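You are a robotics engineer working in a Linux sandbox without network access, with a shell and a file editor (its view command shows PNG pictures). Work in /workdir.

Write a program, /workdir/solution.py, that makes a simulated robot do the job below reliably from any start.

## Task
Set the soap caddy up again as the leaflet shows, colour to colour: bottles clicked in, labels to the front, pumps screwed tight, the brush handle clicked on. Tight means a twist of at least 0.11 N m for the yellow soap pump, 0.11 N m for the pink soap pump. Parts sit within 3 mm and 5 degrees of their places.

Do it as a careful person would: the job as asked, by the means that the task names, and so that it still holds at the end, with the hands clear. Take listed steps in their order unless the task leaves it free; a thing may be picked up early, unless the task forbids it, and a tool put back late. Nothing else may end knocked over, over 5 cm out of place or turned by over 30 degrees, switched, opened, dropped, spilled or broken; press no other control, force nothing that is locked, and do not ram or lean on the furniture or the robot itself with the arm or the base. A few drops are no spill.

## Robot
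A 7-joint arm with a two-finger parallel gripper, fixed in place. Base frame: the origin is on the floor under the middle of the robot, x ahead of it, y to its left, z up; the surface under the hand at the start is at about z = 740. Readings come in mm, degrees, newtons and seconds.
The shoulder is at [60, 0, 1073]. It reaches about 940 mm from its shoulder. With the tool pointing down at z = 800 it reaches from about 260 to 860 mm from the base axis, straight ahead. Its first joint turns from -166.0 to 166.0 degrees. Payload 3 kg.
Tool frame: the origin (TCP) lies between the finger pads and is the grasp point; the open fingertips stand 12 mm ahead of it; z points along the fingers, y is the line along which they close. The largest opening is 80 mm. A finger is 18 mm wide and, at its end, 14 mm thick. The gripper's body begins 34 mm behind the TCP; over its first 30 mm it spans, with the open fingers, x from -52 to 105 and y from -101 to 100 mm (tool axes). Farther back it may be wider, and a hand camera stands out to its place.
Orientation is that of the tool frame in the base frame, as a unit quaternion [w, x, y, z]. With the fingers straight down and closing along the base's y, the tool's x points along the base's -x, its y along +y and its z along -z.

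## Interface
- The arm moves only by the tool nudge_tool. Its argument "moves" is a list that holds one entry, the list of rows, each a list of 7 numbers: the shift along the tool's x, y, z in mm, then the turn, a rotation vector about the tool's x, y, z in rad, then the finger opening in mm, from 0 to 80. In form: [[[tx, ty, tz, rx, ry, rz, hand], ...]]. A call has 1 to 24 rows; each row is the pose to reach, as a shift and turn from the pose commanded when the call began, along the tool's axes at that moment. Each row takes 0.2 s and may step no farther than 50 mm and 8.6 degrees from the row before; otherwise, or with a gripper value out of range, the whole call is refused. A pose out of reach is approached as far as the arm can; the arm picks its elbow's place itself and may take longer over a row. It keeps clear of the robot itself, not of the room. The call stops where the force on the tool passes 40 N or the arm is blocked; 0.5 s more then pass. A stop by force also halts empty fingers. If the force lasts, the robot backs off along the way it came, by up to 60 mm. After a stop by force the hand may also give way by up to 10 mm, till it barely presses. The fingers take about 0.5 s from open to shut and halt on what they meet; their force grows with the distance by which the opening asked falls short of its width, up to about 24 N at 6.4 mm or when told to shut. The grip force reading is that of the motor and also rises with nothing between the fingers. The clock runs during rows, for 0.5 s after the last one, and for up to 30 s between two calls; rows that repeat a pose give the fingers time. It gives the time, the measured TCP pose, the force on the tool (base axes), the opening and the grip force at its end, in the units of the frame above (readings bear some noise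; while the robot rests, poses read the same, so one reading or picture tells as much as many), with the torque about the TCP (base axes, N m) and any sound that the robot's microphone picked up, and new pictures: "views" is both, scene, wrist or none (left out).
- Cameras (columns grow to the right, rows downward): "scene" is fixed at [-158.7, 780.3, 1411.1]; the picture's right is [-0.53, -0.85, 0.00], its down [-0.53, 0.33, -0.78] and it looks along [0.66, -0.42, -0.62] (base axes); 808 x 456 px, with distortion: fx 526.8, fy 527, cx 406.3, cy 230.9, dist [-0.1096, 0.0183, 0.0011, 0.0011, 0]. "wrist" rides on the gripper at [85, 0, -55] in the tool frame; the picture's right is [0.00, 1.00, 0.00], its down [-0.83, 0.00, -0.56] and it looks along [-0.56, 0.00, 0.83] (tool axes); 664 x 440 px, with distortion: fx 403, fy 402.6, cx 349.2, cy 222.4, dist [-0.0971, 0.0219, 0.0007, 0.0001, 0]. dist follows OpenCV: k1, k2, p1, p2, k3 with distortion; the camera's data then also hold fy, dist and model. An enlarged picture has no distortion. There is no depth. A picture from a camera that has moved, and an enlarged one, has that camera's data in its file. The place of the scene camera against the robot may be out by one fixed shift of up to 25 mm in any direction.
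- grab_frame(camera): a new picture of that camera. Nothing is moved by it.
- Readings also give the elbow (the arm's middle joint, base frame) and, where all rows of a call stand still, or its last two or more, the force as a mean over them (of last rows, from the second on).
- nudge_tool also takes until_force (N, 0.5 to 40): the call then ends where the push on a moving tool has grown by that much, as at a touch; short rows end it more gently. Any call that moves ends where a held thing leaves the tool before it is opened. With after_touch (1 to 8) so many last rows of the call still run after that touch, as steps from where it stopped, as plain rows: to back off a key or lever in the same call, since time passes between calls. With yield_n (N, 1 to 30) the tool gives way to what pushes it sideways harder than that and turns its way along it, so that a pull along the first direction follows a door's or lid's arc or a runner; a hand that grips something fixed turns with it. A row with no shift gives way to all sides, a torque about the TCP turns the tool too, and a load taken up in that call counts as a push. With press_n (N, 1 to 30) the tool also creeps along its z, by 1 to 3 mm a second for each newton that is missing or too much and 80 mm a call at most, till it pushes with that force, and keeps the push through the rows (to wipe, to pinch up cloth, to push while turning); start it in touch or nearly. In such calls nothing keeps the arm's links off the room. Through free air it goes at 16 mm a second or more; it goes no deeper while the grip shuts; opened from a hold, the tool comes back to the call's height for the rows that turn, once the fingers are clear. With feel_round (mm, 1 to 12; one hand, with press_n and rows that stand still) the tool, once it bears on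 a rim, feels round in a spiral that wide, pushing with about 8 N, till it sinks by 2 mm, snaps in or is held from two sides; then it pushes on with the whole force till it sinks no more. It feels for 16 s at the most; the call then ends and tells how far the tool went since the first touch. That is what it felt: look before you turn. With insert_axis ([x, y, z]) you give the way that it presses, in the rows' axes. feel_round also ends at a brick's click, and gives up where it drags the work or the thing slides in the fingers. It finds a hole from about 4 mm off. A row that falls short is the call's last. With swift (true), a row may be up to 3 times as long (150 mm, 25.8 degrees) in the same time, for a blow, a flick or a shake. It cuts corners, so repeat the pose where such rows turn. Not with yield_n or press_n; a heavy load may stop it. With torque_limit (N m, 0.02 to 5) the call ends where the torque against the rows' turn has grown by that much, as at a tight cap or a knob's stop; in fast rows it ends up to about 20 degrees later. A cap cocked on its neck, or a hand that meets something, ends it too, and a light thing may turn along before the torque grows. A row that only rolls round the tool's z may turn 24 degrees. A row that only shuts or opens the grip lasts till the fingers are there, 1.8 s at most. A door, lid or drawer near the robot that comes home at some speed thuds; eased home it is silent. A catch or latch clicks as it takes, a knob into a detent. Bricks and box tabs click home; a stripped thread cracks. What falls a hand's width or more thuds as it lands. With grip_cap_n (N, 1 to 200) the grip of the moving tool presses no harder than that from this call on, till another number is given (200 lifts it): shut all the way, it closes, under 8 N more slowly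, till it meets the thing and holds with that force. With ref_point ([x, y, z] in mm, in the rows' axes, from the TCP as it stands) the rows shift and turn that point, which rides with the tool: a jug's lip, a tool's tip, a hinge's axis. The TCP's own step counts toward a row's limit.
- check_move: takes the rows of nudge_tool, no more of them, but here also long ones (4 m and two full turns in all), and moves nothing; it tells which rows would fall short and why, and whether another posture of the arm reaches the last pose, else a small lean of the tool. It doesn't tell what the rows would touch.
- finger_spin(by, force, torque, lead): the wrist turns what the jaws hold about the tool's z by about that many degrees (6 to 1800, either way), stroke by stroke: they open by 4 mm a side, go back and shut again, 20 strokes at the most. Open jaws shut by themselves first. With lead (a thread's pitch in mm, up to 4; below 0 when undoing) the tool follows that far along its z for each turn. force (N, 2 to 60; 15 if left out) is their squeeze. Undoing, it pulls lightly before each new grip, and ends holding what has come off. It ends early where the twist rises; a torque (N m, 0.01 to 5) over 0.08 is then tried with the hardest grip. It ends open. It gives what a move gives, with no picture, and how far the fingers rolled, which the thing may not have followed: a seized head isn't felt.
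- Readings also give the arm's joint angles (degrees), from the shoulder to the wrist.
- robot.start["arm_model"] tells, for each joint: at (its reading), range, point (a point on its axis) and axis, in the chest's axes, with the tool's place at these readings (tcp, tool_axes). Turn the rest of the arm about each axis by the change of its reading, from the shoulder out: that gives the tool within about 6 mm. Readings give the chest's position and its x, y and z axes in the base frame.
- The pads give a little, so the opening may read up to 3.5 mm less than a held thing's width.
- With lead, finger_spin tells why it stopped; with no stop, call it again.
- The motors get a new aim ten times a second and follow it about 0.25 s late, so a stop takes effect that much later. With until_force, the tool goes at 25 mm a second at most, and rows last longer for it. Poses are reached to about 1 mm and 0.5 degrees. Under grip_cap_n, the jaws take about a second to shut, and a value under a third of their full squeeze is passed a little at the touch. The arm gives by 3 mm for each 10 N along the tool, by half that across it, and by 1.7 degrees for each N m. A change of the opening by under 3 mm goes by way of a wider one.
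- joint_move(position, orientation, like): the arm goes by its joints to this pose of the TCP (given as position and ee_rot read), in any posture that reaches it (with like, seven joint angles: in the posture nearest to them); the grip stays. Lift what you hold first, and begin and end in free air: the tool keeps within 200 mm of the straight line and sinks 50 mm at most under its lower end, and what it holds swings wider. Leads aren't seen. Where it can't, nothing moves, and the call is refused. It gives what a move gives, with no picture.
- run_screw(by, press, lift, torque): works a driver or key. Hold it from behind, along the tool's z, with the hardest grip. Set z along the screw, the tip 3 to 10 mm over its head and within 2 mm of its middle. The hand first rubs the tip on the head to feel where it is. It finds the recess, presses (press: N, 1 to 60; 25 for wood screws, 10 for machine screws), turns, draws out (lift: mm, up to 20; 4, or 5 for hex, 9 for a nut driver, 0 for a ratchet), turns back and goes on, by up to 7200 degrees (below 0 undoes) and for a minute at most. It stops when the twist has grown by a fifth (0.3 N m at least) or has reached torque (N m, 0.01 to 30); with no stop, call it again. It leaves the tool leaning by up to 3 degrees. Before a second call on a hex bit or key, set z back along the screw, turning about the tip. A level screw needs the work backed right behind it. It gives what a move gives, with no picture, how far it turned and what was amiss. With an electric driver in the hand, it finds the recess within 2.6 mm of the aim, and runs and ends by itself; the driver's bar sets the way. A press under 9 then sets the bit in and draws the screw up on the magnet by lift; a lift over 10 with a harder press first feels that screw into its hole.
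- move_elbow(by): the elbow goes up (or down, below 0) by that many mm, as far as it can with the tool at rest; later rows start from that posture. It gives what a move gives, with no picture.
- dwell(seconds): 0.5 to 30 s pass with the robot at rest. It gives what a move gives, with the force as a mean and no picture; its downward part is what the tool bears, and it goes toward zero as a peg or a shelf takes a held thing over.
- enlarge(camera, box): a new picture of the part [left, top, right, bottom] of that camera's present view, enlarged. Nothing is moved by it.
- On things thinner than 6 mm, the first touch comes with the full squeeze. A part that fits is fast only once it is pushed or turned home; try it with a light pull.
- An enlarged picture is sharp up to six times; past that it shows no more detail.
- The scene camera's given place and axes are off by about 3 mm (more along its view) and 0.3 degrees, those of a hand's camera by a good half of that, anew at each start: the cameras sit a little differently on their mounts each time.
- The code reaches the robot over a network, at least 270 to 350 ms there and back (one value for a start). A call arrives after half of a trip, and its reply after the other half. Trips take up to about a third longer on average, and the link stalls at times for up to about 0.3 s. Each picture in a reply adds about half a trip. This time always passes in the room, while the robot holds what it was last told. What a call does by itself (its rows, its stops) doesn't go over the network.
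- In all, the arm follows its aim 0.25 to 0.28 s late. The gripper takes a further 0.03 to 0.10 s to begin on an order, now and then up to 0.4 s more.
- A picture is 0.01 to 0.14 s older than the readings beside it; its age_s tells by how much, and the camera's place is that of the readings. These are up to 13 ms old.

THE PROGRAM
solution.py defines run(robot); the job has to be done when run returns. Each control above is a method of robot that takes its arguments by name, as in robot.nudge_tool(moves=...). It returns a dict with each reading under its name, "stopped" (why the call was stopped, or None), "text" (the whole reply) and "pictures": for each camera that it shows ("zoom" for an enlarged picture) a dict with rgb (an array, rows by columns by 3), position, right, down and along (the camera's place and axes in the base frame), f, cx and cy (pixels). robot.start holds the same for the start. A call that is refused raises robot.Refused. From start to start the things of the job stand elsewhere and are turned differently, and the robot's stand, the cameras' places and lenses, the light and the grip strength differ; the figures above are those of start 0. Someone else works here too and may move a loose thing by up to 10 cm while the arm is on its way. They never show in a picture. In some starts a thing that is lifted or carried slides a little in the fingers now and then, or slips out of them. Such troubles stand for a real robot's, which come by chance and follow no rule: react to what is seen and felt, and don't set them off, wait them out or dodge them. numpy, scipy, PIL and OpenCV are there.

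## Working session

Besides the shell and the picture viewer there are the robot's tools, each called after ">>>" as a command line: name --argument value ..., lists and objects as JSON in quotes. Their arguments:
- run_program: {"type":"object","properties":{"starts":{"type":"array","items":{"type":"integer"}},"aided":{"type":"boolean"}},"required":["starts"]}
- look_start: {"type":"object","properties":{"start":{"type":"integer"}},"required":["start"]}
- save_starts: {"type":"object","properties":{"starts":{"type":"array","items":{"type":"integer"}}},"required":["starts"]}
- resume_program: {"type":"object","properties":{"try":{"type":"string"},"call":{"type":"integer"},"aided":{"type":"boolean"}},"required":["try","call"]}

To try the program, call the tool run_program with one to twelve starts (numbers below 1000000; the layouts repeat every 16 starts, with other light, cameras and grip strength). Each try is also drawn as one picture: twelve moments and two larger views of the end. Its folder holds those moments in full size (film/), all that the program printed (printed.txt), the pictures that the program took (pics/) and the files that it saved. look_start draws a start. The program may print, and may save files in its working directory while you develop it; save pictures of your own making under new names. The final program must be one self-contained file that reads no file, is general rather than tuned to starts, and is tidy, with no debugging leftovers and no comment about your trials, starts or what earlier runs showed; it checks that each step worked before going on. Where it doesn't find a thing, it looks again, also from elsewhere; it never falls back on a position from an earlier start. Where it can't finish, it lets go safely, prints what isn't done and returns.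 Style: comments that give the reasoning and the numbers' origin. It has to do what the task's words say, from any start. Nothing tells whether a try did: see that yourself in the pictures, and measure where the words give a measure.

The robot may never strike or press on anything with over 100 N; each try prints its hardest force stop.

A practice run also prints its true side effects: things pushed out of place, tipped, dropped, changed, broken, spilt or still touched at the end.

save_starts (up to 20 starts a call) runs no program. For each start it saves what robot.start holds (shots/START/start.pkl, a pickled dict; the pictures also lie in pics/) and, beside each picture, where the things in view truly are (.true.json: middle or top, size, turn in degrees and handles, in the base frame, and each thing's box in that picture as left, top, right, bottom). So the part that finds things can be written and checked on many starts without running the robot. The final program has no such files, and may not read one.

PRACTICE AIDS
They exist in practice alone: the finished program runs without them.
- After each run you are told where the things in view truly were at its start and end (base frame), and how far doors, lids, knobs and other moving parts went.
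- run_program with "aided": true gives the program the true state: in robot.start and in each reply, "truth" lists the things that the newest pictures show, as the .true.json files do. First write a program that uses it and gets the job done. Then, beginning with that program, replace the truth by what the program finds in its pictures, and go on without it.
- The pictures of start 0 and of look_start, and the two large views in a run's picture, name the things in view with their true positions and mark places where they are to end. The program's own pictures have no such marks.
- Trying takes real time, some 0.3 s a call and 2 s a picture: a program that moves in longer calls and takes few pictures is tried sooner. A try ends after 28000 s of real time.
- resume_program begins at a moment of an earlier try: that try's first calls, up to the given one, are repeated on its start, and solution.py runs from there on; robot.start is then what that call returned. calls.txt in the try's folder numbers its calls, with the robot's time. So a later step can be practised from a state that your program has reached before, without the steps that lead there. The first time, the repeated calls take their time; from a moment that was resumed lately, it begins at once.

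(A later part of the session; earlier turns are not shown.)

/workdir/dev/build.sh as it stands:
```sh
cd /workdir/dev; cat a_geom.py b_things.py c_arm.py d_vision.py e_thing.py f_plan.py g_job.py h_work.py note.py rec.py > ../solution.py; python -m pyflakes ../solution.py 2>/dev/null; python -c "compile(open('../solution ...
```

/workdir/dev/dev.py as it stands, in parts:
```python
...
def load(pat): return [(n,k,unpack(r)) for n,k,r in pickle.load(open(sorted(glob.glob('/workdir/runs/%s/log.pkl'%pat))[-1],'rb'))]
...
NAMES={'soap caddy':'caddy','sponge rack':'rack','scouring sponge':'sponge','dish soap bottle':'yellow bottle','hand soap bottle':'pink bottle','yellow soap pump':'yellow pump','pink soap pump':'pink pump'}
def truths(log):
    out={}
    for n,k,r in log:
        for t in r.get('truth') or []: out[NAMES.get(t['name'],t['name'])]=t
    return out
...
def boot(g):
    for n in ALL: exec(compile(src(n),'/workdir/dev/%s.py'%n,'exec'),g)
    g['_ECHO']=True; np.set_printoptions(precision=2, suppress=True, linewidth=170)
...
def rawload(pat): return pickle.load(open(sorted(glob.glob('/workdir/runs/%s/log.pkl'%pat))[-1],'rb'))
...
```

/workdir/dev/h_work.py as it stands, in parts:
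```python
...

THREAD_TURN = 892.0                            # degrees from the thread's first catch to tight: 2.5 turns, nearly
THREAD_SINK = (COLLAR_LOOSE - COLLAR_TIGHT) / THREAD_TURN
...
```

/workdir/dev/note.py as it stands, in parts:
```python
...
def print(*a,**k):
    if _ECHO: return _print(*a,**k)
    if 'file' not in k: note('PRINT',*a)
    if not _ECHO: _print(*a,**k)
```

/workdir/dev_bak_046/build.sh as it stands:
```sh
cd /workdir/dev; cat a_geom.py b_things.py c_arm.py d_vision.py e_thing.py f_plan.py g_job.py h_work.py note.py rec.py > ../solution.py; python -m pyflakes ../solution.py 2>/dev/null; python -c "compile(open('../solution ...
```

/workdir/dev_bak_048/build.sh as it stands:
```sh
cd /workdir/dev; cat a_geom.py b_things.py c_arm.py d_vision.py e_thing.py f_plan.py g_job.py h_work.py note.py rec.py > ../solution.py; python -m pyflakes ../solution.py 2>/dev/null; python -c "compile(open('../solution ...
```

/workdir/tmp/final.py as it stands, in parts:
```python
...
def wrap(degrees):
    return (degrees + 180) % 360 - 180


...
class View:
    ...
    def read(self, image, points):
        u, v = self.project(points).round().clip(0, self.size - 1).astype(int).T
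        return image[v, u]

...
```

>>> run_program --starts '[234,235,236,237,238,239,240,241,242,243,244,245]' --aided true

```text
start 234: the program ran to its end; ended at 1025 s after 489 calls; force stops 0; side effects: none; picture: runs/053_start234/film.png
truly, at the start (base frame, mm): soap caddy middle [539.0, 383.0, 760.0], turned -160.0 degrees; sponge rack middle [237.0, 569.0, 763.0], turned -121.0 degrees; scouring sponge middle [475.0, 140.0, 768.0], turned -40.0 degrees; brush head middle [279.0, 351.0, 763.0], turned -29.0 degrees; dish soap bottle middle [264.0, 755.0, 796.0], turned -64.0 degrees; yellow soap pump middle [618.0, 202.0, 811.0], turned -72.0 degrees; hand soap bottle middle [378.0, 500.0, 796.0], turned -179.0 degrees; pink soap pump middle [635.0, 150.0, 811.0], turned -72.0 degrees; brush handle middle [662.0, 101.0, 806.0], turned -72.0 degrees
truly, at the end (base frame, mm): soap caddy middle [539.0, 383.0, 760.0], turned -160.0 degrees; sponge rack middle [569.0, 394.0, 777.0], turned -160.0 degrees; scouring sponge middle [568.0, 394.0, 786.0], turned -159.0 degrees; brush head middle [491.0, 366.0, 777.0], turned -52.0 degrees; dish soap bottle middle [645.0, 422.0, 810.0], turned -159.0 degrees; yellow soap pump middle [641.0, 432.0, 841.0], turned -160.0 degrees; hand soap bottle middle [433.0, 344.0, 810.0], turned -161.0 degrees; pink soap pump middle [429.0, 353.0, 841.0], turned -160.0 degrees; brush handle middle [491.0, 366.0, 848.0], turned -41.0 degrees; drying stand middle [645.0, 153.0, 781.0], turned -72.0 degrees
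The caddy is set up.
calls 489 cpu 120

start 235: the program ran to its end; ended at 1479 s after 674 calls; force stops 0; side effects: none; picture: runs/053_start235/film.png
truly, at the start (base frame, mm): soap caddy middle [606.0, 410.0, 760.0], turned -37.0 degrees; sponge rack middle [209.0, 587.0, 763.0], turned 171.0 degrees; scouring sponge middle [599.0, 253.0, 768.0], turned -52.0 degrees; brush head middle [397.0, 442.0, 763.0], turned 102.0 degrees; dish soap bottle middle [407.0, 780.0, 796.0], turned 77.0 degrees; yellow soap pump middle [728.0, 148.0, 811.0], turned -57.0 degrees; hand soap bottle middle [507.0, 622.0, 796.0], turned 96.0 degrees; pink soap pump middle [758.0, 102.0, 811.0], turned -57.0 degrees; brush handle middle [796.0, 62.0, 806.0], turned -57.0 degrees
truly, at the end (base frame, mm): soap caddy middle [606.0, 410.0, 760.0], turned -37.0 degrees; sponge rack middle [582.0, 429.0, 777.0], turned 143.0 degrees; scouring sponge middle [583.0, 428.0, 786.0], turned -37.0 degrees; brush head middle [647.0, 380.0, 777.0], turned 73.0 degrees; dish soap bottle middle [516.0, 478.0, 810.0], turned -38.0 degrees; yellow soap pump middle [510.0, 470.0, 841.0], turned -38.0 degrees; hand soap bottle middle [697.0, 342.0, 810.0], turned -39.0 degrees; pink soap pump middle [691.0, 334.0, 841.0], turned -36.0 degrees; brush handle middle [647.0, 380.0, 848.0], turned -37.0 degrees; drying stand middle [767.0, 108.0, 781.0], turned -57.0 degrees; leaflet middle [816.0, 575.0, 873.0], turned -36.0 degrees
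rack in place: the rack is not where it was
pink pump facing the front: the spout is 6 degrees off
The caddy is set up.
calls 674 cpu 147

start 236: the program ran to its end; ended at 1748 s after 830 calls; force stops 0; side effects: none; picture: runs/053_start236/film.png
truly, at the start (base frame, mm): soap caddy middle [556.0, 387.0, 760.0], turned -87.0 degrees; sponge rack middle [288.0, 603.0, 763.0], turned 130.0 degrees; scouring sponge middle [459.0, 211.0, 768.0], turned -76.0 degrees; brush head middle [235.0, 478.0, 763.0], turned 141.0 degrees; dish soap bottle middle [390.0, 778.0, 796.0], turned -171.0 degrees; yellow soap pump middle [729.0, 265.0, 811.0], turned -42.0 degrees; hand soap bottle middle [409.0, 541.0, 796.0], turned -51.0 degrees; pink soap pump middle [770.0, 228.0, 811.0], turned -42.0 degrees; brush handle middle [818.0, 199.0, 806.0], turned -42.0 degrees
truly, at the end (base frame, mm): soap caddy middle [556.0, 386.0, 760.0], turned -87.0 degrees; sponge rack middle [555.0, 417.0, 777.0], turned 93.0 degrees; scouring sponge middle [555.0, 416.0, 786.0], turned -86.0 degrees; brush head middle [558.0, 336.0, 777.0], turned 108.0 degrees; dish soap bottle middle [550.0, 499.0, 810.0], turned -88.0 degrees; yellow soap pump middle [540.0, 498.0, 841.0], turned -87.0 degrees; hand soap bottle middle [563.0, 273.0, 810.0], turned -88.0 degrees; pink soap pump middle [553.0, 272.0, 841.0], turned -86.0 degrees; brush handle middle [558.0, 336.0, 848.0], turned -25.0 degrees; leaflet middle [687.0, 663.0, 873.0], turned -42.0 degrees
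yellow pump facing the front: the spout is -3 degrees off
pink pump facing the front: the spout is -3 degrees off
The caddy is set up.
calls 830 cpu 157

start 237: the program ran to its end; ended at 1665 s after 777 calls; force stops 0; side effects: none; picture: runs/053_start237/film.png
truly, at the start (base frame, mm): soap caddy middle [447.0, 355.0, 760.0], turned -139.0 degrees; sponge rack middle [59.0, 546.0, 763.0], turned 66.0 degrees; scouring sponge middle [429.0, 133.0, 768.0], turned -72.0 degrees; brush head middle [119.0, 439.0, 763.0], turned 91.0 degrees; dish soap bottle middle [390.0, 627.0, 796.0], turned -65.0 degrees; yellow soap pump middle [636.0, 319.0, 811.0], turned -72.0 degrees; hand soap bottle middle [438.0, 520.0, 796.0], turned 114.0 degrees; pink soap pump middle [653.0, 267.0, 811.0], turned -72.0 degrees; brush handle middle [680.0, 218.0, 806.0], turned -72.0 degrees
truly, at the end (base frame, mm): soap caddy middle [445.0, 354.0, 760.0], turned -139.0 degrees; sponge rack middle [468.0, 375.0, 777.0], turned 41.0 degrees; scouring sponge middle [468.0, 375.0, 786.0], turned -139.0 degrees; brush head middle [408.0, 321.0, 777.0], turned 42.0 degrees; dish soap bottle middle [530.0, 428.0, 810.0], turned -140.0 degrees; yellow soap pump middle [523.0, 436.0, 841.0], turned -138.0 degrees; hand soap bottle middle [360.0, 279.0, 810.0], turned -137.0 degrees; pink soap pump middle [353.0, 287.0, 841.0], turned -137.0 degrees; brush handle middle [408.0, 321.0, 848.0], turned -50.0 degrees; drying stand middle [662.0, 270.0, 781.0], turned -72.0 degrees; leaflet middle [761.0, 516.0, 873.0], turned -45.0 degrees
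yellow pump facing the front: the spout is -3 degrees off
pink pump facing the front: the spout is 4 degrees off
The caddy is set up.
calls 777 cpu 144

start 238: the program ran to its end; ended at 2916 s after 1321 calls; force stops 0; side effects: none; picture: runs/053_start238/film.png
truly, at the start (base frame, mm): soap caddy middle [563.0, 352.0, 760.0], turned -34.0 degrees; sponge rack middle [309.0, 403.0, 763.0], turned -153.0 degrees; scouring sponge middle [597.0, 21.0, 768.0], turned -51.0 degrees; brush head middle [449.0, 233.0, 763.0], turned 83.0 degrees; dish soap bottle middle [277.0, 533.0, 796.0], turned -128.0 degrees; yellow soap pump middle [778.0, 254.0, 811.0], turned -73.0 degrees; hand soap bottle middle [422.0, 587.0, 796.0], turned 119.0 degrees; pink soap pump middle [795.0, 201.0, 811.0], turned -73.0 degrees; brush handle middle [821.0, 152.0, 806.0], turned -73.0 degrees
truly, at the end (base frame, mm): soap caddy middle [564.0, 351.0, 760.0], turned -34.0 degrees; sponge rack middle [538.0, 369.0, 777.0], turned 146.0 degrees; scouring sponge middle [538.0, 369.0, 786.0], turned -34.0 degrees; brush head middle [605.0, 324.0, 777.0], turned 88.0 degrees; dish soap bottle middle [470.0, 414.0, 810.0], turned -34.0 degrees; yellow soap pump middle [465.0, 406.0, 841.0], turned -35.0 degrees; hand soap bottle middle [658.0, 287.0, 810.0], turned -36.0 degrees; pink soap pump middle [652.0, 279.0, 841.0], turned -35.0 degrees; brush handle middle [605.0, 324.0, 848.0], turned -52.0 degrees; leaflet middle [666.0, 584.0, 873.0], turned -42.0 degrees
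pink pump facing the front: the spout is -7 degrees off
pink pump facing the front: the spout is 8 degrees off
pink pump facing the front: the spout is 4 degrees off
pink pump facing the front: the spout is 4 degrees off
The caddy is set up.
calls 1321 cpu 237

start 239: the program ran to its end; ended at 988 s after 462 calls; force stops 0; side effects: none; picture: runs/053_start239/film.png
truly, at the start (base frame, mm): soap caddy middle [492.0, 341.0, 760.0], turned -39.0 degrees; sponge rack middle [214.0, 457.0, 763.0], turned -44.0 degrees; scouring sponge middle [608.0, 72.0, 768.0], turned -120.0 degrees; brush head middle [359.0, 263.0, 763.0], turned -164.0 degrees; dish soap bottle middle [313.0, 618.0, 796.0], turned -166.0 degrees; yellow soap pump middle [773.0, 288.0, 811.0], turned -39.0 degrees; hand soap bottle middle [327.0, 507.0, 796.0], turned -30.0 degrees; pink soap pump middle [815.0, 253.0, 811.0], turned -39.0 degrees; brush handle middle [864.0, 226.0, 806.0], turned -39.0 degrees
truly, at the end (base frame, mm): soap caddy middle [492.0, 341.0, 760.0], turned -39.0 degrees; sponge rack middle [468.0, 361.0, 777.0], turned -39.0 degrees; scouring sponge middle [468.0, 359.0, 786.0], turned -39.0 degrees; brush head middle [531.0, 310.0, 777.0], turned -175.0 degrees; dish soap bottle middle [404.0, 411.0, 810.0], turned -40.0 degrees; yellow soap pump middle [397.0, 404.0, 841.0], turned -40.0 degrees; hand soap bottle middle [580.0, 270.0, 810.0], turned -38.0 degrees; pink soap pump middle [574.0, 262.0, 841.0], turned -38.0 degrees; brush handle middle [531.0, 310.0, 848.0], turned -20.0 degrees; drying stand middle [822.0, 261.0, 781.0], turned -39.0 degrees; leaflet middle [613.0, 558.0, 873.0], turned -40.0 degrees
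The caddy is set up.
calls 462 cpu 119

start 240: the program ran to its end; ended at 1664 s after 773 calls; force stops 0; side effects: none; picture: runs/053_start240/film.png
truly, at the start (base frame, mm): soap caddy middle [565.0, 379.0, 760.0], turned -144.0 degrees; sponge rack middle [469.0, 534.0, 763.0], turned 162.0 degrees; scouring sponge middle [546.0, 200.0, 768.0], turned -149.0 degrees; brush head middle [332.0, 747.0, 763.0], turned -2.0 degrees; dish soap bottle middle [336.0, 571.0, 796.0], turned 39.0 degrees; yellow soap pump middle [734.0, 341.0, 811.0], turned -70.0 degrees; hand soap bottle middle [405.0, 610.0, 796.0], turned 44.0 degrees; pink soap pump middle [752.0, 289.0, 811.0], turned -70.0 degrees; brush handle middle [781.0, 241.0, 806.0], turned -70.0 degrees
truly, at the end (base frame, mm): soap caddy middle [565.0, 379.0, 760.0], turned -144.0 degrees; sponge rack middle [591.0, 397.0, 777.0], turned -144.0 degrees; scouring sponge middle [591.0, 396.0, 786.0], turned -144.0 degrees; brush head middle [524.0, 349.0, 777.0], turned -36.0 degrees; dish soap bottle middle [657.0, 445.0, 810.0], turned -146.0 degrees; yellow soap pump middle [651.0, 453.0, 841.0], turned -143.0 degrees; hand soap bottle middle [474.0, 313.0, 810.0], turned -143.0 degrees; pink soap pump middle [467.0, 321.0, 841.0], turned -143.0 degrees; brush handle middle [524.0, 349.0, 848.0], turned -56.0 degrees; drying stand middle [761.0, 294.0, 781.0], turned -70.0 degrees
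yellow bottle clicked in place: the thing slipped out of the fingers
pink pump on its bottle: the thing slipped out of the fingers
pink pump facing the front: the spout is 4 degrees off
The caddy is set up.
calls 773 cpu 162

start 241: the program ran to its end; ended at 1036 s after 471 calls; force stops 0; side effects: none; picture: runs/053_start241/film.png
truly, at the start (base frame, mm): soap caddy middle [495.0, 372.0, 760.0], turned -41.0 degrees; sponge rack middle [301.0, 379.0, 763.0], turned -15.0 degrees; scouring sponge middle [596.0, 45.0, 768.0], turned 133.0 degrees; brush head middle [542.0, 479.0, 763.0], turned 162.0 degrees; dish soap bottle middle [182.0, 681.0, 796.0], turned 8.0 degrees; yellow soap pump middle [719.0, 277.0, 811.0], turned 57.0 degrees; hand soap bottle middle [321.0, 516.0, 796.0], turned 12.0 degrees; pink soap pump middle [778.0, 221.0, 811.0], turned -38.0 degrees; brush handle middle [828.0, 195.0, 806.0], turned -38.0 degrees
truly, at the end (base frame, mm): soap caddy middle [493.0, 373.0, 760.0], turned -41.0 degrees; sponge rack middle [471.0, 393.0, 777.0], turned -41.0 degrees; scouring sponge middle [471.0, 394.0, 786.0], turned -41.0 degrees; brush head middle [532.0, 339.0, 777.0], turned 120.0 degrees; dish soap bottle middle [409.0, 448.0, 810.0], turned -42.0 degrees; yellow soap pump middle [402.0, 440.0, 841.0], turned -43.0 degrees; hand soap bottle middle [578.0, 298.0, 810.0], turned -43.0 degrees; pink soap pump middle [572.0, 291.0, 841.0], turned -42.0 degrees; brush handle middle [532.0, 339.0, 848.0], turned -23.0 degrees; leaflet middle [670.0, 569.0, 873.0], turned -48.0 degrees; drying stand middle [785.0, 228.0, 781.0], turned -38.0 degrees
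brush handle clicked in place: moved: brush handle
The caddy is set up.
calls 471 cpu 121

start 242: the program ran to its end; ended at 946 s after 456 calls; force stops 0; side effects: none; picture: runs/053_start242/film.png
truly, at the start (base frame, mm): soap caddy middle [494.0, 249.0, 760.0], turned 32.0 degrees; sponge rack middle [299.0, 453.0, 763.0], turned 139.0 degrees; scouring sponge middle [656.0, 50.0, 768.0], turned 59.0 degrees; brush head middle [487.0, 425.0, 763.0], turned 10.0 degrees; dish soap bottle middle [276.0, 627.0, 796.0], turned -70.0 degrees; yellow soap pump middle [713.0, 225.0, 811.0], turned -69.0 degrees; hand soap bottle middle [383.0, 371.0, 796.0], turned -11.0 degrees; pink soap pump middle [733.0, 173.0, 811.0], turned -69.0 degrees; brush handle middle [762.0, 126.0, 806.0], turned -69.0 degrees
truly, at the end (base frame, mm): soap caddy middle [493.0, 248.0, 760.0], turned 32.0 degrees; sponge rack middle [466.0, 232.0, 777.0], turned -148.0 degrees; scouring sponge middle [466.0, 232.0, 786.0], turned 32.0 degrees; brush head middle [535.0, 275.0, 777.0], turned -2.0 degrees; dish soap bottle middle [397.0, 188.0, 810.0], turned 32.0 degrees; yellow soap pump middle [403.0, 180.0, 841.0], turned 31.0 degrees; hand soap bottle middle [589.0, 309.0, 810.0], turned 34.0 degrees; pink soap pump middle [594.0, 300.0, 841.0], turned 31.0 degrees; brush handle middle [535.0, 275.0, 848.0], turned -44.0 degrees; leaflet middle [743.0, 472.0, 873.0], turned -40.0 degrees; drying stand middle [742.0, 177.0, 781.0], turned -69.0 degrees
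The caddy is set up.
calls 456 cpu 111

start 243: the program ran to its end; ended at 1049 s after 475 calls; force stops 0; side effects: none; picture: runs/053_start243/film.png
truly, at the start (base frame, mm): soap caddy middle [414.0, 318.0, 760.0], turned 30.0 degrees; sponge rack middle [292.0, 698.0, 763.0], turned 146.0 degrees; scouring sponge middle [541.0, 111.0, 768.0], turned 138.0 degrees; brush head middle [293.0, 418.0, 763.0], turned -149.0 degrees; dish soap bottle middle [212.0, 619.0, 796.0], turned -135.0 degrees; yellow soap pump middle [661.0, 239.0, 811.0], turned -51.0 degrees; hand soap bottle middle [249.0, 494.0, 796.0], turned -10.0 degrees; pink soap pump middle [695.0, 196.0, 811.0], turned -51.0 degrees; brush handle middle [738.0, 160.0, 806.0], turned -51.0 degrees; drying stand middle [703.0, 203.0, 781.0], turned -51.0 degrees
truly, at the end (base frame, mm): soap caddy middle [414.0, 318.0, 760.0], turned 30.0 degrees; sponge rack middle [387.0, 303.0, 777.0], turned -150.0 degrees; scouring sponge middle [386.0, 301.0, 786.0], turned 30.0 degrees; brush head middle [458.0, 343.0, 777.0], turned -177.0 degrees; dish soap bottle middle [316.0, 261.0, 810.0], turned 29.0 degrees; yellow soap pump middle [322.0, 252.0, 841.0], turned 32.0 degrees; hand soap bottle middle [511.0, 375.0, 810.0], turned 31.0 degrees; pink soap pump middle [516.0, 366.0, 841.0], turned 31.0 degrees; brush handle middle [458.0, 343.0, 848.0], turned -25.0 degrees; drying stand middle [703.0, 202.0, 781.0], turned -51.0 degrees
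The caddy is set up.
calls 475 cpu 114

start 244: the program ran to its end; ended at 1363 s after 648 calls; force stops 0; side effects: none; picture: runs/053_start244/film.png
truly, at the start (base frame, mm): soap caddy middle [452.0, 476.0, 760.0], turned -97.0 degrees; sponge rack middle [192.0, 563.0, 763.0], turned 74.0 degrees; scouring sponge middle [608.0, 196.0, 768.0], turned 24.0 degrees; brush head middle [157.0, 685.0, 763.0], turned -61.0 degrees; dish soap bottle middle [302.0, 837.0, 796.0], turned 83.0 degrees; yellow soap pump middle [620.0, 340.0, 811.0], turned -13.0 degrees; hand soap bottle middle [389.0, 736.0, 796.0], turned -150.0 degrees; pink soap pump middle [673.0, 328.0, 811.0], turned -13.0 degrees; brush handle middle [729.0, 326.0, 806.0], turned -13.0 degrees
truly, at the end (base frame, mm): soap caddy middle [452.0, 475.0, 760.0], turned -97.0 degrees; sponge rack middle [456.0, 505.0, 777.0], turned 83.0 degrees; scouring sponge middle [455.0, 504.0, 786.0], turned -97.0 degrees; brush head middle [447.0, 424.0, 777.0], turned -96.0 degrees; dish soap bottle middle [465.0, 588.0, 810.0], turned -98.0 degrees; yellow soap pump middle [455.0, 589.0, 841.0], turned -99.0 degrees; hand soap bottle middle [440.0, 363.0, 810.0], turned -98.0 degrees; pink soap pump middle [430.0, 364.0, 841.0], turned -96.0 degrees; brush handle middle [447.0, 424.0, 848.0], turned 9.0 degrees; leaflet middle [704.0, 719.0, 873.0], turned -44.0 degrees; drying stand middle [676.0, 338.0, 781.0], turned -13.0 degrees
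pink pump facing the front: the spout is -4 degrees off
The caddy is set up.
calls 648 cpu 134

start 245: the program ran to its end; ended at 996 s after 458 calls; force stops 0; side effects: none; picture: runs/053_start245/film.png
truly, at the start (base frame, mm): soap caddy middle [379.0, 319.0, 760.0], turned -152.0 degrees; sponge rack middle [133.0, 377.0, 763.0], turned -42.0 degrees; scouring sponge middle [567.0, -29.0, 768.0], turned 3.0 degrees; brush head middle [259.0, 424.0, 763.0], turned -50.0 degrees; dish soap bottle middle [168.0, 455.0, 796.0], turned -84.0 degrees; yellow soap pump middle [539.0, 186.0, 811.0], turned -31.0 degrees; hand soap bottle middle [341.0, 538.0, 796.0], turned -96.0 degrees; pink soap pump middle [586.0, 157.0, 811.0], turned -31.0 degrees; brush handle middle [639.0, 138.0, 806.0], turned -31.0 degrees; drying stand middle [592.0, 166.0, 781.0], turned -31.0 degrees; leaflet middle [652.0, 538.0, 873.0], turned -46.0 degrees
truly, at the end (base frame, mm): soap caddy middle [377.0, 318.0, 760.0], turned -153.0 degrees; sponge rack middle [404.0, 331.0, 777.0], turned 27.0 degrees; scouring sponge middle [404.0, 332.0, 786.0], turned -153.0 degrees; brush head middle [332.0, 295.0, 777.0], turned -35.0 degrees; dish soap bottle middle [478.0, 370.0, 810.0], turned -154.0 degrees; yellow soap pump middle [473.0, 379.0, 841.0], turned -153.0 degrees; hand soap bottle middle [277.0, 266.0, 810.0], turned -155.0 degrees; pink soap pump middle [272.0, 275.0, 841.0], turned -152.0 degrees; brush handle middle [332.0, 295.0, 848.0], turned -2.0 degrees; leaflet middle [652.0, 538.0, 873.0], turned -46.0 degrees; drying stand middle [592.0, 166.0, 781.0], turned -31.0 degrees
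The caddy is set up.
calls 458 cpu 109
```

```bash
cd /workdir; cat tmp/t80.py; grep -h "spout\|tight\|stroke\|thread" runs/053_start238/notes.txt | cut -c1-110 | sed -n 1,60p
```

```text
exec(open('/workdir/dev/dev.py').read()); boot(globals())
for d in sorted(glob.glob('/workdir/runs/%s_*/notes.txt'%sys.argv[1])):
    run=d.split('/')[-2]; N=open(d).read(); log=rawload(run); out=[]
    def tr(i,name):
        for j in range(min(i,len(log)-1),0,-1):
            for t in log[j][2].get('truth') or []:
                if NAMES.get(t['name'],t['name'])==name: return t
    for m in re.finditer(r'\[(\d+)\] done (\w+) pump on its bottle True\n(?:(?!on its bottle).)*?stroke \S+ (\S+) True(?:(?!on its bottle).)*?\[(\d+)\] tight (\S+) (\S+)',N,re.S):
        a,c,turned,b,short,thread=m.groups(); a=int(a); b=int(b); f=lambda i:wrap(tr(i,c+' pump')['yaw']-tr(i,c+' bottle')['yaw'])
        out.append('%s start%+.0f cnt%.0f true%.0f meas%+.1f/%+.0f'%(c[0],wrap(f(a)-893),float(turned),893+wrap(f(a)-f(b)-893),float(short),f(b)))
    _print(run[9:],' | '.join(out))
[219] spout 170.53 892.00
[226] stroke 285.00 285.34 False [-0.5, -0.2, 2.4] [-0.04, -0.05, 0.01] ['pop']
[229] thread 285.34 234.76 -149.03 -36.39
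[236] stroke 195.00 480.70 False [-0.6, -0.1, 3.1] [-0.04, 0.07, -0.02] ['pop']
[239] thread 480.70 332.13 15.61 -35.44
[246] stroke 180.00 660.75 False [0.0, -0.9, -0.1] [-0.02, 0.01, 0.0] ['pop']
[249] thread 660.75 494.86 -164.43 -34.75
[257] stroke 180.00 841.00 False [-2.2, -0.4, 0.1] [-0.08, 0.13, 0.03] ['pop']
[260] thread 841.00 697.82 15.31 -34.80
[267] stroke 81.00 894.41 True [-0.2, 0.4, 0.1] [0.01, 0.02, 0.03] ['pop']
[270] tighten [0.14, 0.16, 0.19]
[273] thread 894.41 689.66 -38.10 -35.40
[273] done yellow pump tight True
[281] spout -0.45 892.00
[281] tight -0.45 892.00
[312] spout 176.57 892.00
[342] spout 169.82 892.00
[349] stroke 270.00 270.04 False [-0.9, 1.8, 0.3] [0.01, -0.01, -0.03] []
[352] thread 270.04 210.72 -134.06 -35.81
[360] stroke 240.00 509.94 False [-1.2, 0.7, 2.2] [-0.04, 0.03, -0.02] []
[363] thread 509.94 479.46 -13.96 -34.94
[370] stroke 180.00 690.19 False [-1.3, 1.6, 3.2] [0.01, 0.1, -0.03] []
[373] thread 690.19 654.38 165.79 -35.33
[381] stroke 180.00 870.28 False [-0.5, 1.8, -0.3] [0.0, -0.03, -0.02] []
[384] thread 870.28 762.58 -14.30 -34.91
[391] stroke 60.00 893.89 True [-0.9, 0.9, 0.8] [-0.01, 0.04, 0.09] []
[395] tighten [0.14, 0.14, 0.18, 0.24]
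[398] thread 893.89 828.35 -37.90 -35.74
[398] done pink pump tight True
[406] spout -6.80 892.94
[406] tight -6.80 892.94
[415] spout -7.48 892.94
[415] tight -7.48 892.94
[415] PRINT pink pump facing the front: the spout is -7 degrees off
[423] stroke -195.00 698.92 False [-1.3, 0.8, -0.5] [0.14, 0.09, 0.02] []
[426] thread 698.92 678.78 151.87 -35.07
[434] stroke -180.00 518.81 False [0.1, 1.7, 1.1] [0.04, -0.03, 0.02] []
[437] thread 518.81 492.49 -28.02 -35.07
[444] stroke -180.00 339.14 False [0.0, -0.5, 0.7] [0.1, 0.03, -0.01] []
[447] thread 339.14 345.82 151.65 -35.27
[455] stroke -180.00 159.03 False [-0.4, 2.3, 0.9] [0.11, 0.05, 0.05] []
[458] thread 159.03 190.57 -28.24 -35.54
[466] stroke -179.03 -20.14 False [-0.4, 1.4, 0.3] [0.0, -0.03, 0.01] []
[469] thread -20.14 -33.89 150.93 -34.59
[478] spout -176.85 892.94
[508] spout 179.96 892.94
[538] spout 166.39 892.94
[568] spout 177.03 892.94
[577] stroke 285.00 285.20 False [0.7, 0.3, 0.1] [-0.04, 0.06, 0.01] []
[580] thread 285.20 263.25 -141.78 -35.18
[587] stroke 225.00 510.15 False [-0.3, 1.4, 1.7] [-0.08, 0.04, -0.01] []
[590] thread 510.15 442.01 -6.72 -35.64
[597] stroke 180.00 690.47 False [-2.3, 0.9, 3.0] [-0.15, 0.28, 0.05] []
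[600] thread 690.47 666.00 172.96 -35.53
[608] stroke 180.00 870.15 False [0.4, 1.1, 3.0] [-0.05, 0.07, 0.06] []
[611] thread 870.15 699.46 -6.72 -34.47
[618] stroke 60.00 890.67 True [0.3, 0.3, 0.1] [-0.01, -0.02, 0.11] []
[623] tighten [0.15, 0.14, 0.12, 0.18, 0.17]
[626] thread 890.67 695.31 -27.24 -35.47
[626] done pink pump tight True
```

```bash
cd /workdir; cat > tmp/t112.py <<'EOF'
exec(open('/workdir/dev/dev.py').read()); boot(globals())
rows=[]
for d in sorted(sum([glob.glob('/workdir/runs/%s_*/notes.txt'%a) for a in sys.argv[1:]],[])):
    run=d.split('/')[-2]; N=open(d).read(); log=rawload(run)
    def tr(i,name):
        for j in range(min(i,len(log)-1),0,-1):
            for t in log[j][2].get('truth') or []:
                if NAMES.get(t['name'],t['name'])==name: return t
    for m in re.finditer(r'spout (\S+) (\S+)\n\[(\d+)\] done (\w+) pump on its bottle True\n((?:(?!on its bottle).)*?)stroke \S+ (\S+) True(?:(?!on its bottle).)*?\[(\d+)\] tight (\S+) (\S+)',N,re.S):
        ms,th0,a,c,mid,turned,b,short,thread=m.groups(); a=int(a); b=int(b); f=lambda i:wrap(tr(i,c+' pump')['yaw']-tr(i,c+' bottle')['yaw'])
        g=lambda i:wrap(tr(i,c+' pump')['yaw']-tr(i,'caddy')['yaw'])
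        # what the first stroke did, truly and by the count
        st=re.findall(r'stroke \S+ (\S+) False.*\n\[(\d+)\] thread',mid)
        slips=[wrap(g(a)-g(int(k))-float(cnt)) for cnt,k in st]
        rows.append((run,c,wrap(f(a)-892.5),wrap(float(ms)-f(a)),float(turned),893+wrap(f(a)-f(b)-893),f(b),float(short)-f(b),slips,a,wrap(tr(a,c+' bottle')['yaw']-tr(a,'caddy')['yaw']),wrap(tr(b,c+' bottle')['yaw']-tr(b,'caddy')['yaw']),g(b)))
pickle.dump(rows,open('/workdir/tmp/spouts.pkl','wb'))
A=np.array([r[2:8]+r[10:] for r in rows])
_print(len(rows),'start, start meas err, count, true thread, end, end meas err, bottle before, bottle after, end vs caddy'); _print(A.mean(0)); _print(A.std(0))
_print('thread hist',sorted(collections.Counter(A[:,3].round().astype(int).tolist()).items()))
_print('start hist',sorted(collections.Counter(np.floor(A[:,0]).astype(int).tolist()).items()))
for r in rows:
    if abs(r[6])>3 or abs(r[5]-892)>3: _print(r[0][4:],r[1][0],'start %+.0f (%+.1f) cnt %.0f true %.0f end %+.0f (%+.1f)'%r[2:8],np.round(r[8]),r[9])
EOF
python3 tmp/t112.py 047 048 050 052 053
```

```text
97 start, start meas err, count, true thread, end, end meas err, bottle before, bottle after, end vs caddy
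[  1.05  -0.52 893.55 892.11   1.43   0.03   0.1   -1.74  -0.31]
[1.32 0.9  3.27 2.12 2.49 0.68 0.51 0.54 2.41]
thread hist [(886, 1), (888, 1), (889, 6), (890, 10), (891, 20), (892, 21), (893, 20), (894, 7), (895, 7), (896, 2), (900, 2)]
start hist [(-5, 1), (-2, 2), (-1, 16), (0, 26), (1, 33), (2, 14), (3, 4), (5, 1)]
start212 p start +2 (-0.7) cnt 888 true 890 end +4 (-1.0) [] 351
start215 p start +0 (+0.6) cnt 889 true 886 end +7 (-0.5) [] 338
start217 p start +2 (-0.8) cnt 891 true 889 end +5 (-0.4) [] 347
start218 p start +2 (-1.3) cnt 896 true 896 end -2 (+0.9) [] 317
start220 p start +2 (+0.1) cnt 889 true 890 end +4 (-0.3) [] 349
start224 y start +2 (+0.3) cnt 893 true 891 end +4 (-0.9) [] 214
start226 y start +2 (+0.2) cnt 894 true 889 end +5 (-0.4) [] 396
start226 y start +2 (+0.4) cnt 892 true 889 end +5 (-0.0) [] 560
start227 y start +2 (-1.1) cnt 888 true 888 end +6 (-0.8) [] 225
start229 y start +2 (+0.5) cnt 903 true 900 end -6 (-0.2) [] 242
start229 p start +2 (+0.2) cnt 902 true 900 end -6 (+2.0) [] 502
start231 p start +2 (-1.0) cnt 888 true 890 end +5 (+0.5) [] 423
start233 y start +4 (-2.0) cnt 893 true 890 end +6 (-2.0) [] 232
start235 p start +2 (-0.3) cnt 891 true 889 end +5 (+0.7) [] 373
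start238 p start -4 (+1.8) cnt 894 true 895 end -7 (+0.2) [] 342
start238 p start +6 (-1.0) cnt 891 true 890 end +8 (-0.3) [] 568
start238 p start +2 (-1.9) cnt 890 true 891 end +4 (-0.0) [] 794
start244 p start +0 (-1.7) cnt 896 true 896 end -3 (-0.5) [] 349
```

```bash
cd /workdir; cat > tmp/t113.py <<'EOF'
exec(open('/workdir/dev/dev.py').read()); boot(globals())
rows=[]
for d in sorted(sum([glob.glob('/workdir/runs/%s_*/notes.txt'%a) for a in sys.argv[1:]],[])):
    run=d.split('/')[-2]; N=open(d).read(); tr=truths(rawload(run)[-25:])
    for c in ('yellow','pink'):
        m=re.findall(r'tight (\S+) \S+\n\[\d+\] done %s pump facing the front True'%c,N)
        if m and c+' pump' in tr: rows.append((float(m[-1]),wrap(tr[c+' pump']['yaw']-tr[c+' bottle']['yaw']),wrap(tr[c+' bottle']['yaw']-tr['caddy']['yaw']),wrap(tr[c+' pump']['yaw']-tr['caddy']['yaw'])))
A=np.array(rows); _print(len(A),'measured, pump-bottle, bottle-caddy, pump-caddy'); _print(A.mean(0),A.std(0),A.min(0),A.max(0))
for lo in range(-3,4):
    B=A[(A[:,0]>=lo)&(A[:,0]<lo+1)]
    if len(B): _print(lo,len(B),B.mean(0),B.std(0))
_print(A[:3])
EOF
python3 tmp/t113.py 047 048 050 052 053
```

```text
78 measured, pump-bottle, bottle-caddy, pump-caddy
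[ 1.51  1.53 -0.99  0.54] [1.44 1.7  1.1  1.26] [-2.15 -3.   -3.   -2.  ] [4.3 6.  2.  4. ]
-3 1 [-2.15 -3.    2.   -1.  ] [0. 0. 0. 0.]
-2 3 [-1.21 -1.33  0.   -1.33] [0.07 0.47 0.82 0.47]
-1 8 [-0.43 -0.62  0.12 -0.5 ] [0.33 0.48 1.27 1.12]
0 14 [ 0.45  0.5  -0.71 -0.21] [0.35 0.98 1.03 0.86]
1 24 [ 1.49  1.71 -1.08  0.62] [0.28 0.79 1.   0.9 ]
2 13 [ 2.42  2.31 -1.54  0.77] [0.24 0.82 0.5  0.7 ]
3 11 [ 3.32  3.18 -1.45  1.73] [0.29 1.03 0.66 1.05]
[[ 0.91  1.   -1.    0.  ]
 [ 2.35  3.   -2.    1.  ]
 [ 2.37  3.   -2.    1.  ]]
```

```bash
cd /workdir; python3 tmp/t112.py 04[3-8] 050 052 053 > /dev/null; python3 - <<'EOF'
import pickle,collections,numpy as np
R=pickle.load(open('/workdir/tmp/spouts.pkl','rb')); by=collections.defaultdict(list)
for r in R: by[r[0]].append((r[1][0],r[5]-892,r[4]-892,r[2]))
print(' | '.join(k[9:]+':'+' '.join('%s%+d'%(c,t) for c,t,_,_ in v) for k,v in by.items()))
P=np.array([(v[0][1],[x for x in v if x[0]=='p'][0][1]) for v in by.values() if any(x[0]=='p' for x in v) and v[0][0]=='y']); print(len(P),np.corrcoef(P.T)[0,1],P.std(0))
S=np.array([(a[1],b[1]) for v in by.values() for a,b in zip(v,v[1:]) if a[0]==b[0]]); print(len(S),np.corrcoef(S.T)[0,1],S.std(0))
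A=np.array([(r[2],r[5],r[4],r[6]) for r in R]); print(np.corrcoef(A.T).round(2))
EOF
```

```text
208:y+1 p+0 | 209:y+0 p-2 | 212:y+3 p-2 | 213:y+3 p+3 | 214:y+0 p+0 | 215:y+1 p-6 p+0 | 216:y-1 p+2 | 217:y+0 p-3 p+0 | 218:y+2 p+4 | 219:y+0 p+0 | 220:y-2 p-2 | 221:y-1 p-2 | 222:y-1 p-1 | 223:y+1 p+1 | 224:y-1 p+1 | 225:y+0 p-3 | 226:y+3 y-3 y-3 y+2 p+1 | 227:y-4 p-1 | 228:y+0 p+0 | 229:y+8 y+1 p+8 p+2 | 230:y+1 p-1 | 231:y-1 p-2 p+1 | 232:y+0 p+0 | 233:y-2 p-1 | 2002:y-1 p-1 | 2013:y-1 p+1 | 2021:y+1 p+1 | 234:y+0 p-1 | 235:y+1 p-3 p-3 | 236:y+2 y+0 p+3 p+0 | 237:y+2 y+1 p-1 p+1 | 238:y-1 p+3 p-2 p-1 p-1 p+1 | 239:y+1 p+1 | 240:y-2 p-1 p+0 | 241:y+1 p-1 | 242:y+0 p+3 | 243:y-1 p+0 | 244:y+2 p+4 p+1 | 245:y+0 p-2
39 0.4972487301028746 [1.94128136 2.47033684]
19 0.24624433668909507 [3.70221166 1.56484934]
[[ 1.    0.01 -0.04  0.52]
 [ 0.01  1.    0.7  -0.85]
 [-0.04  0.7   1.   -0.61]
 [ 0.52 -0.85 -0.61  1.  ]]
```

```bash
cd /workdir; sed -i 's/^THREAD_TURN = 892.0 /THREAD_TURN = 891.0 /' dev/h_work.py; grep -n "^THREAD_TURN" dev/h_work.py; bash dev/build.sh
```

```text
7:THREAD_TURN = 891.0                            # degrees from the thread's first catch to tight: 2.5 turns, nearly
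```

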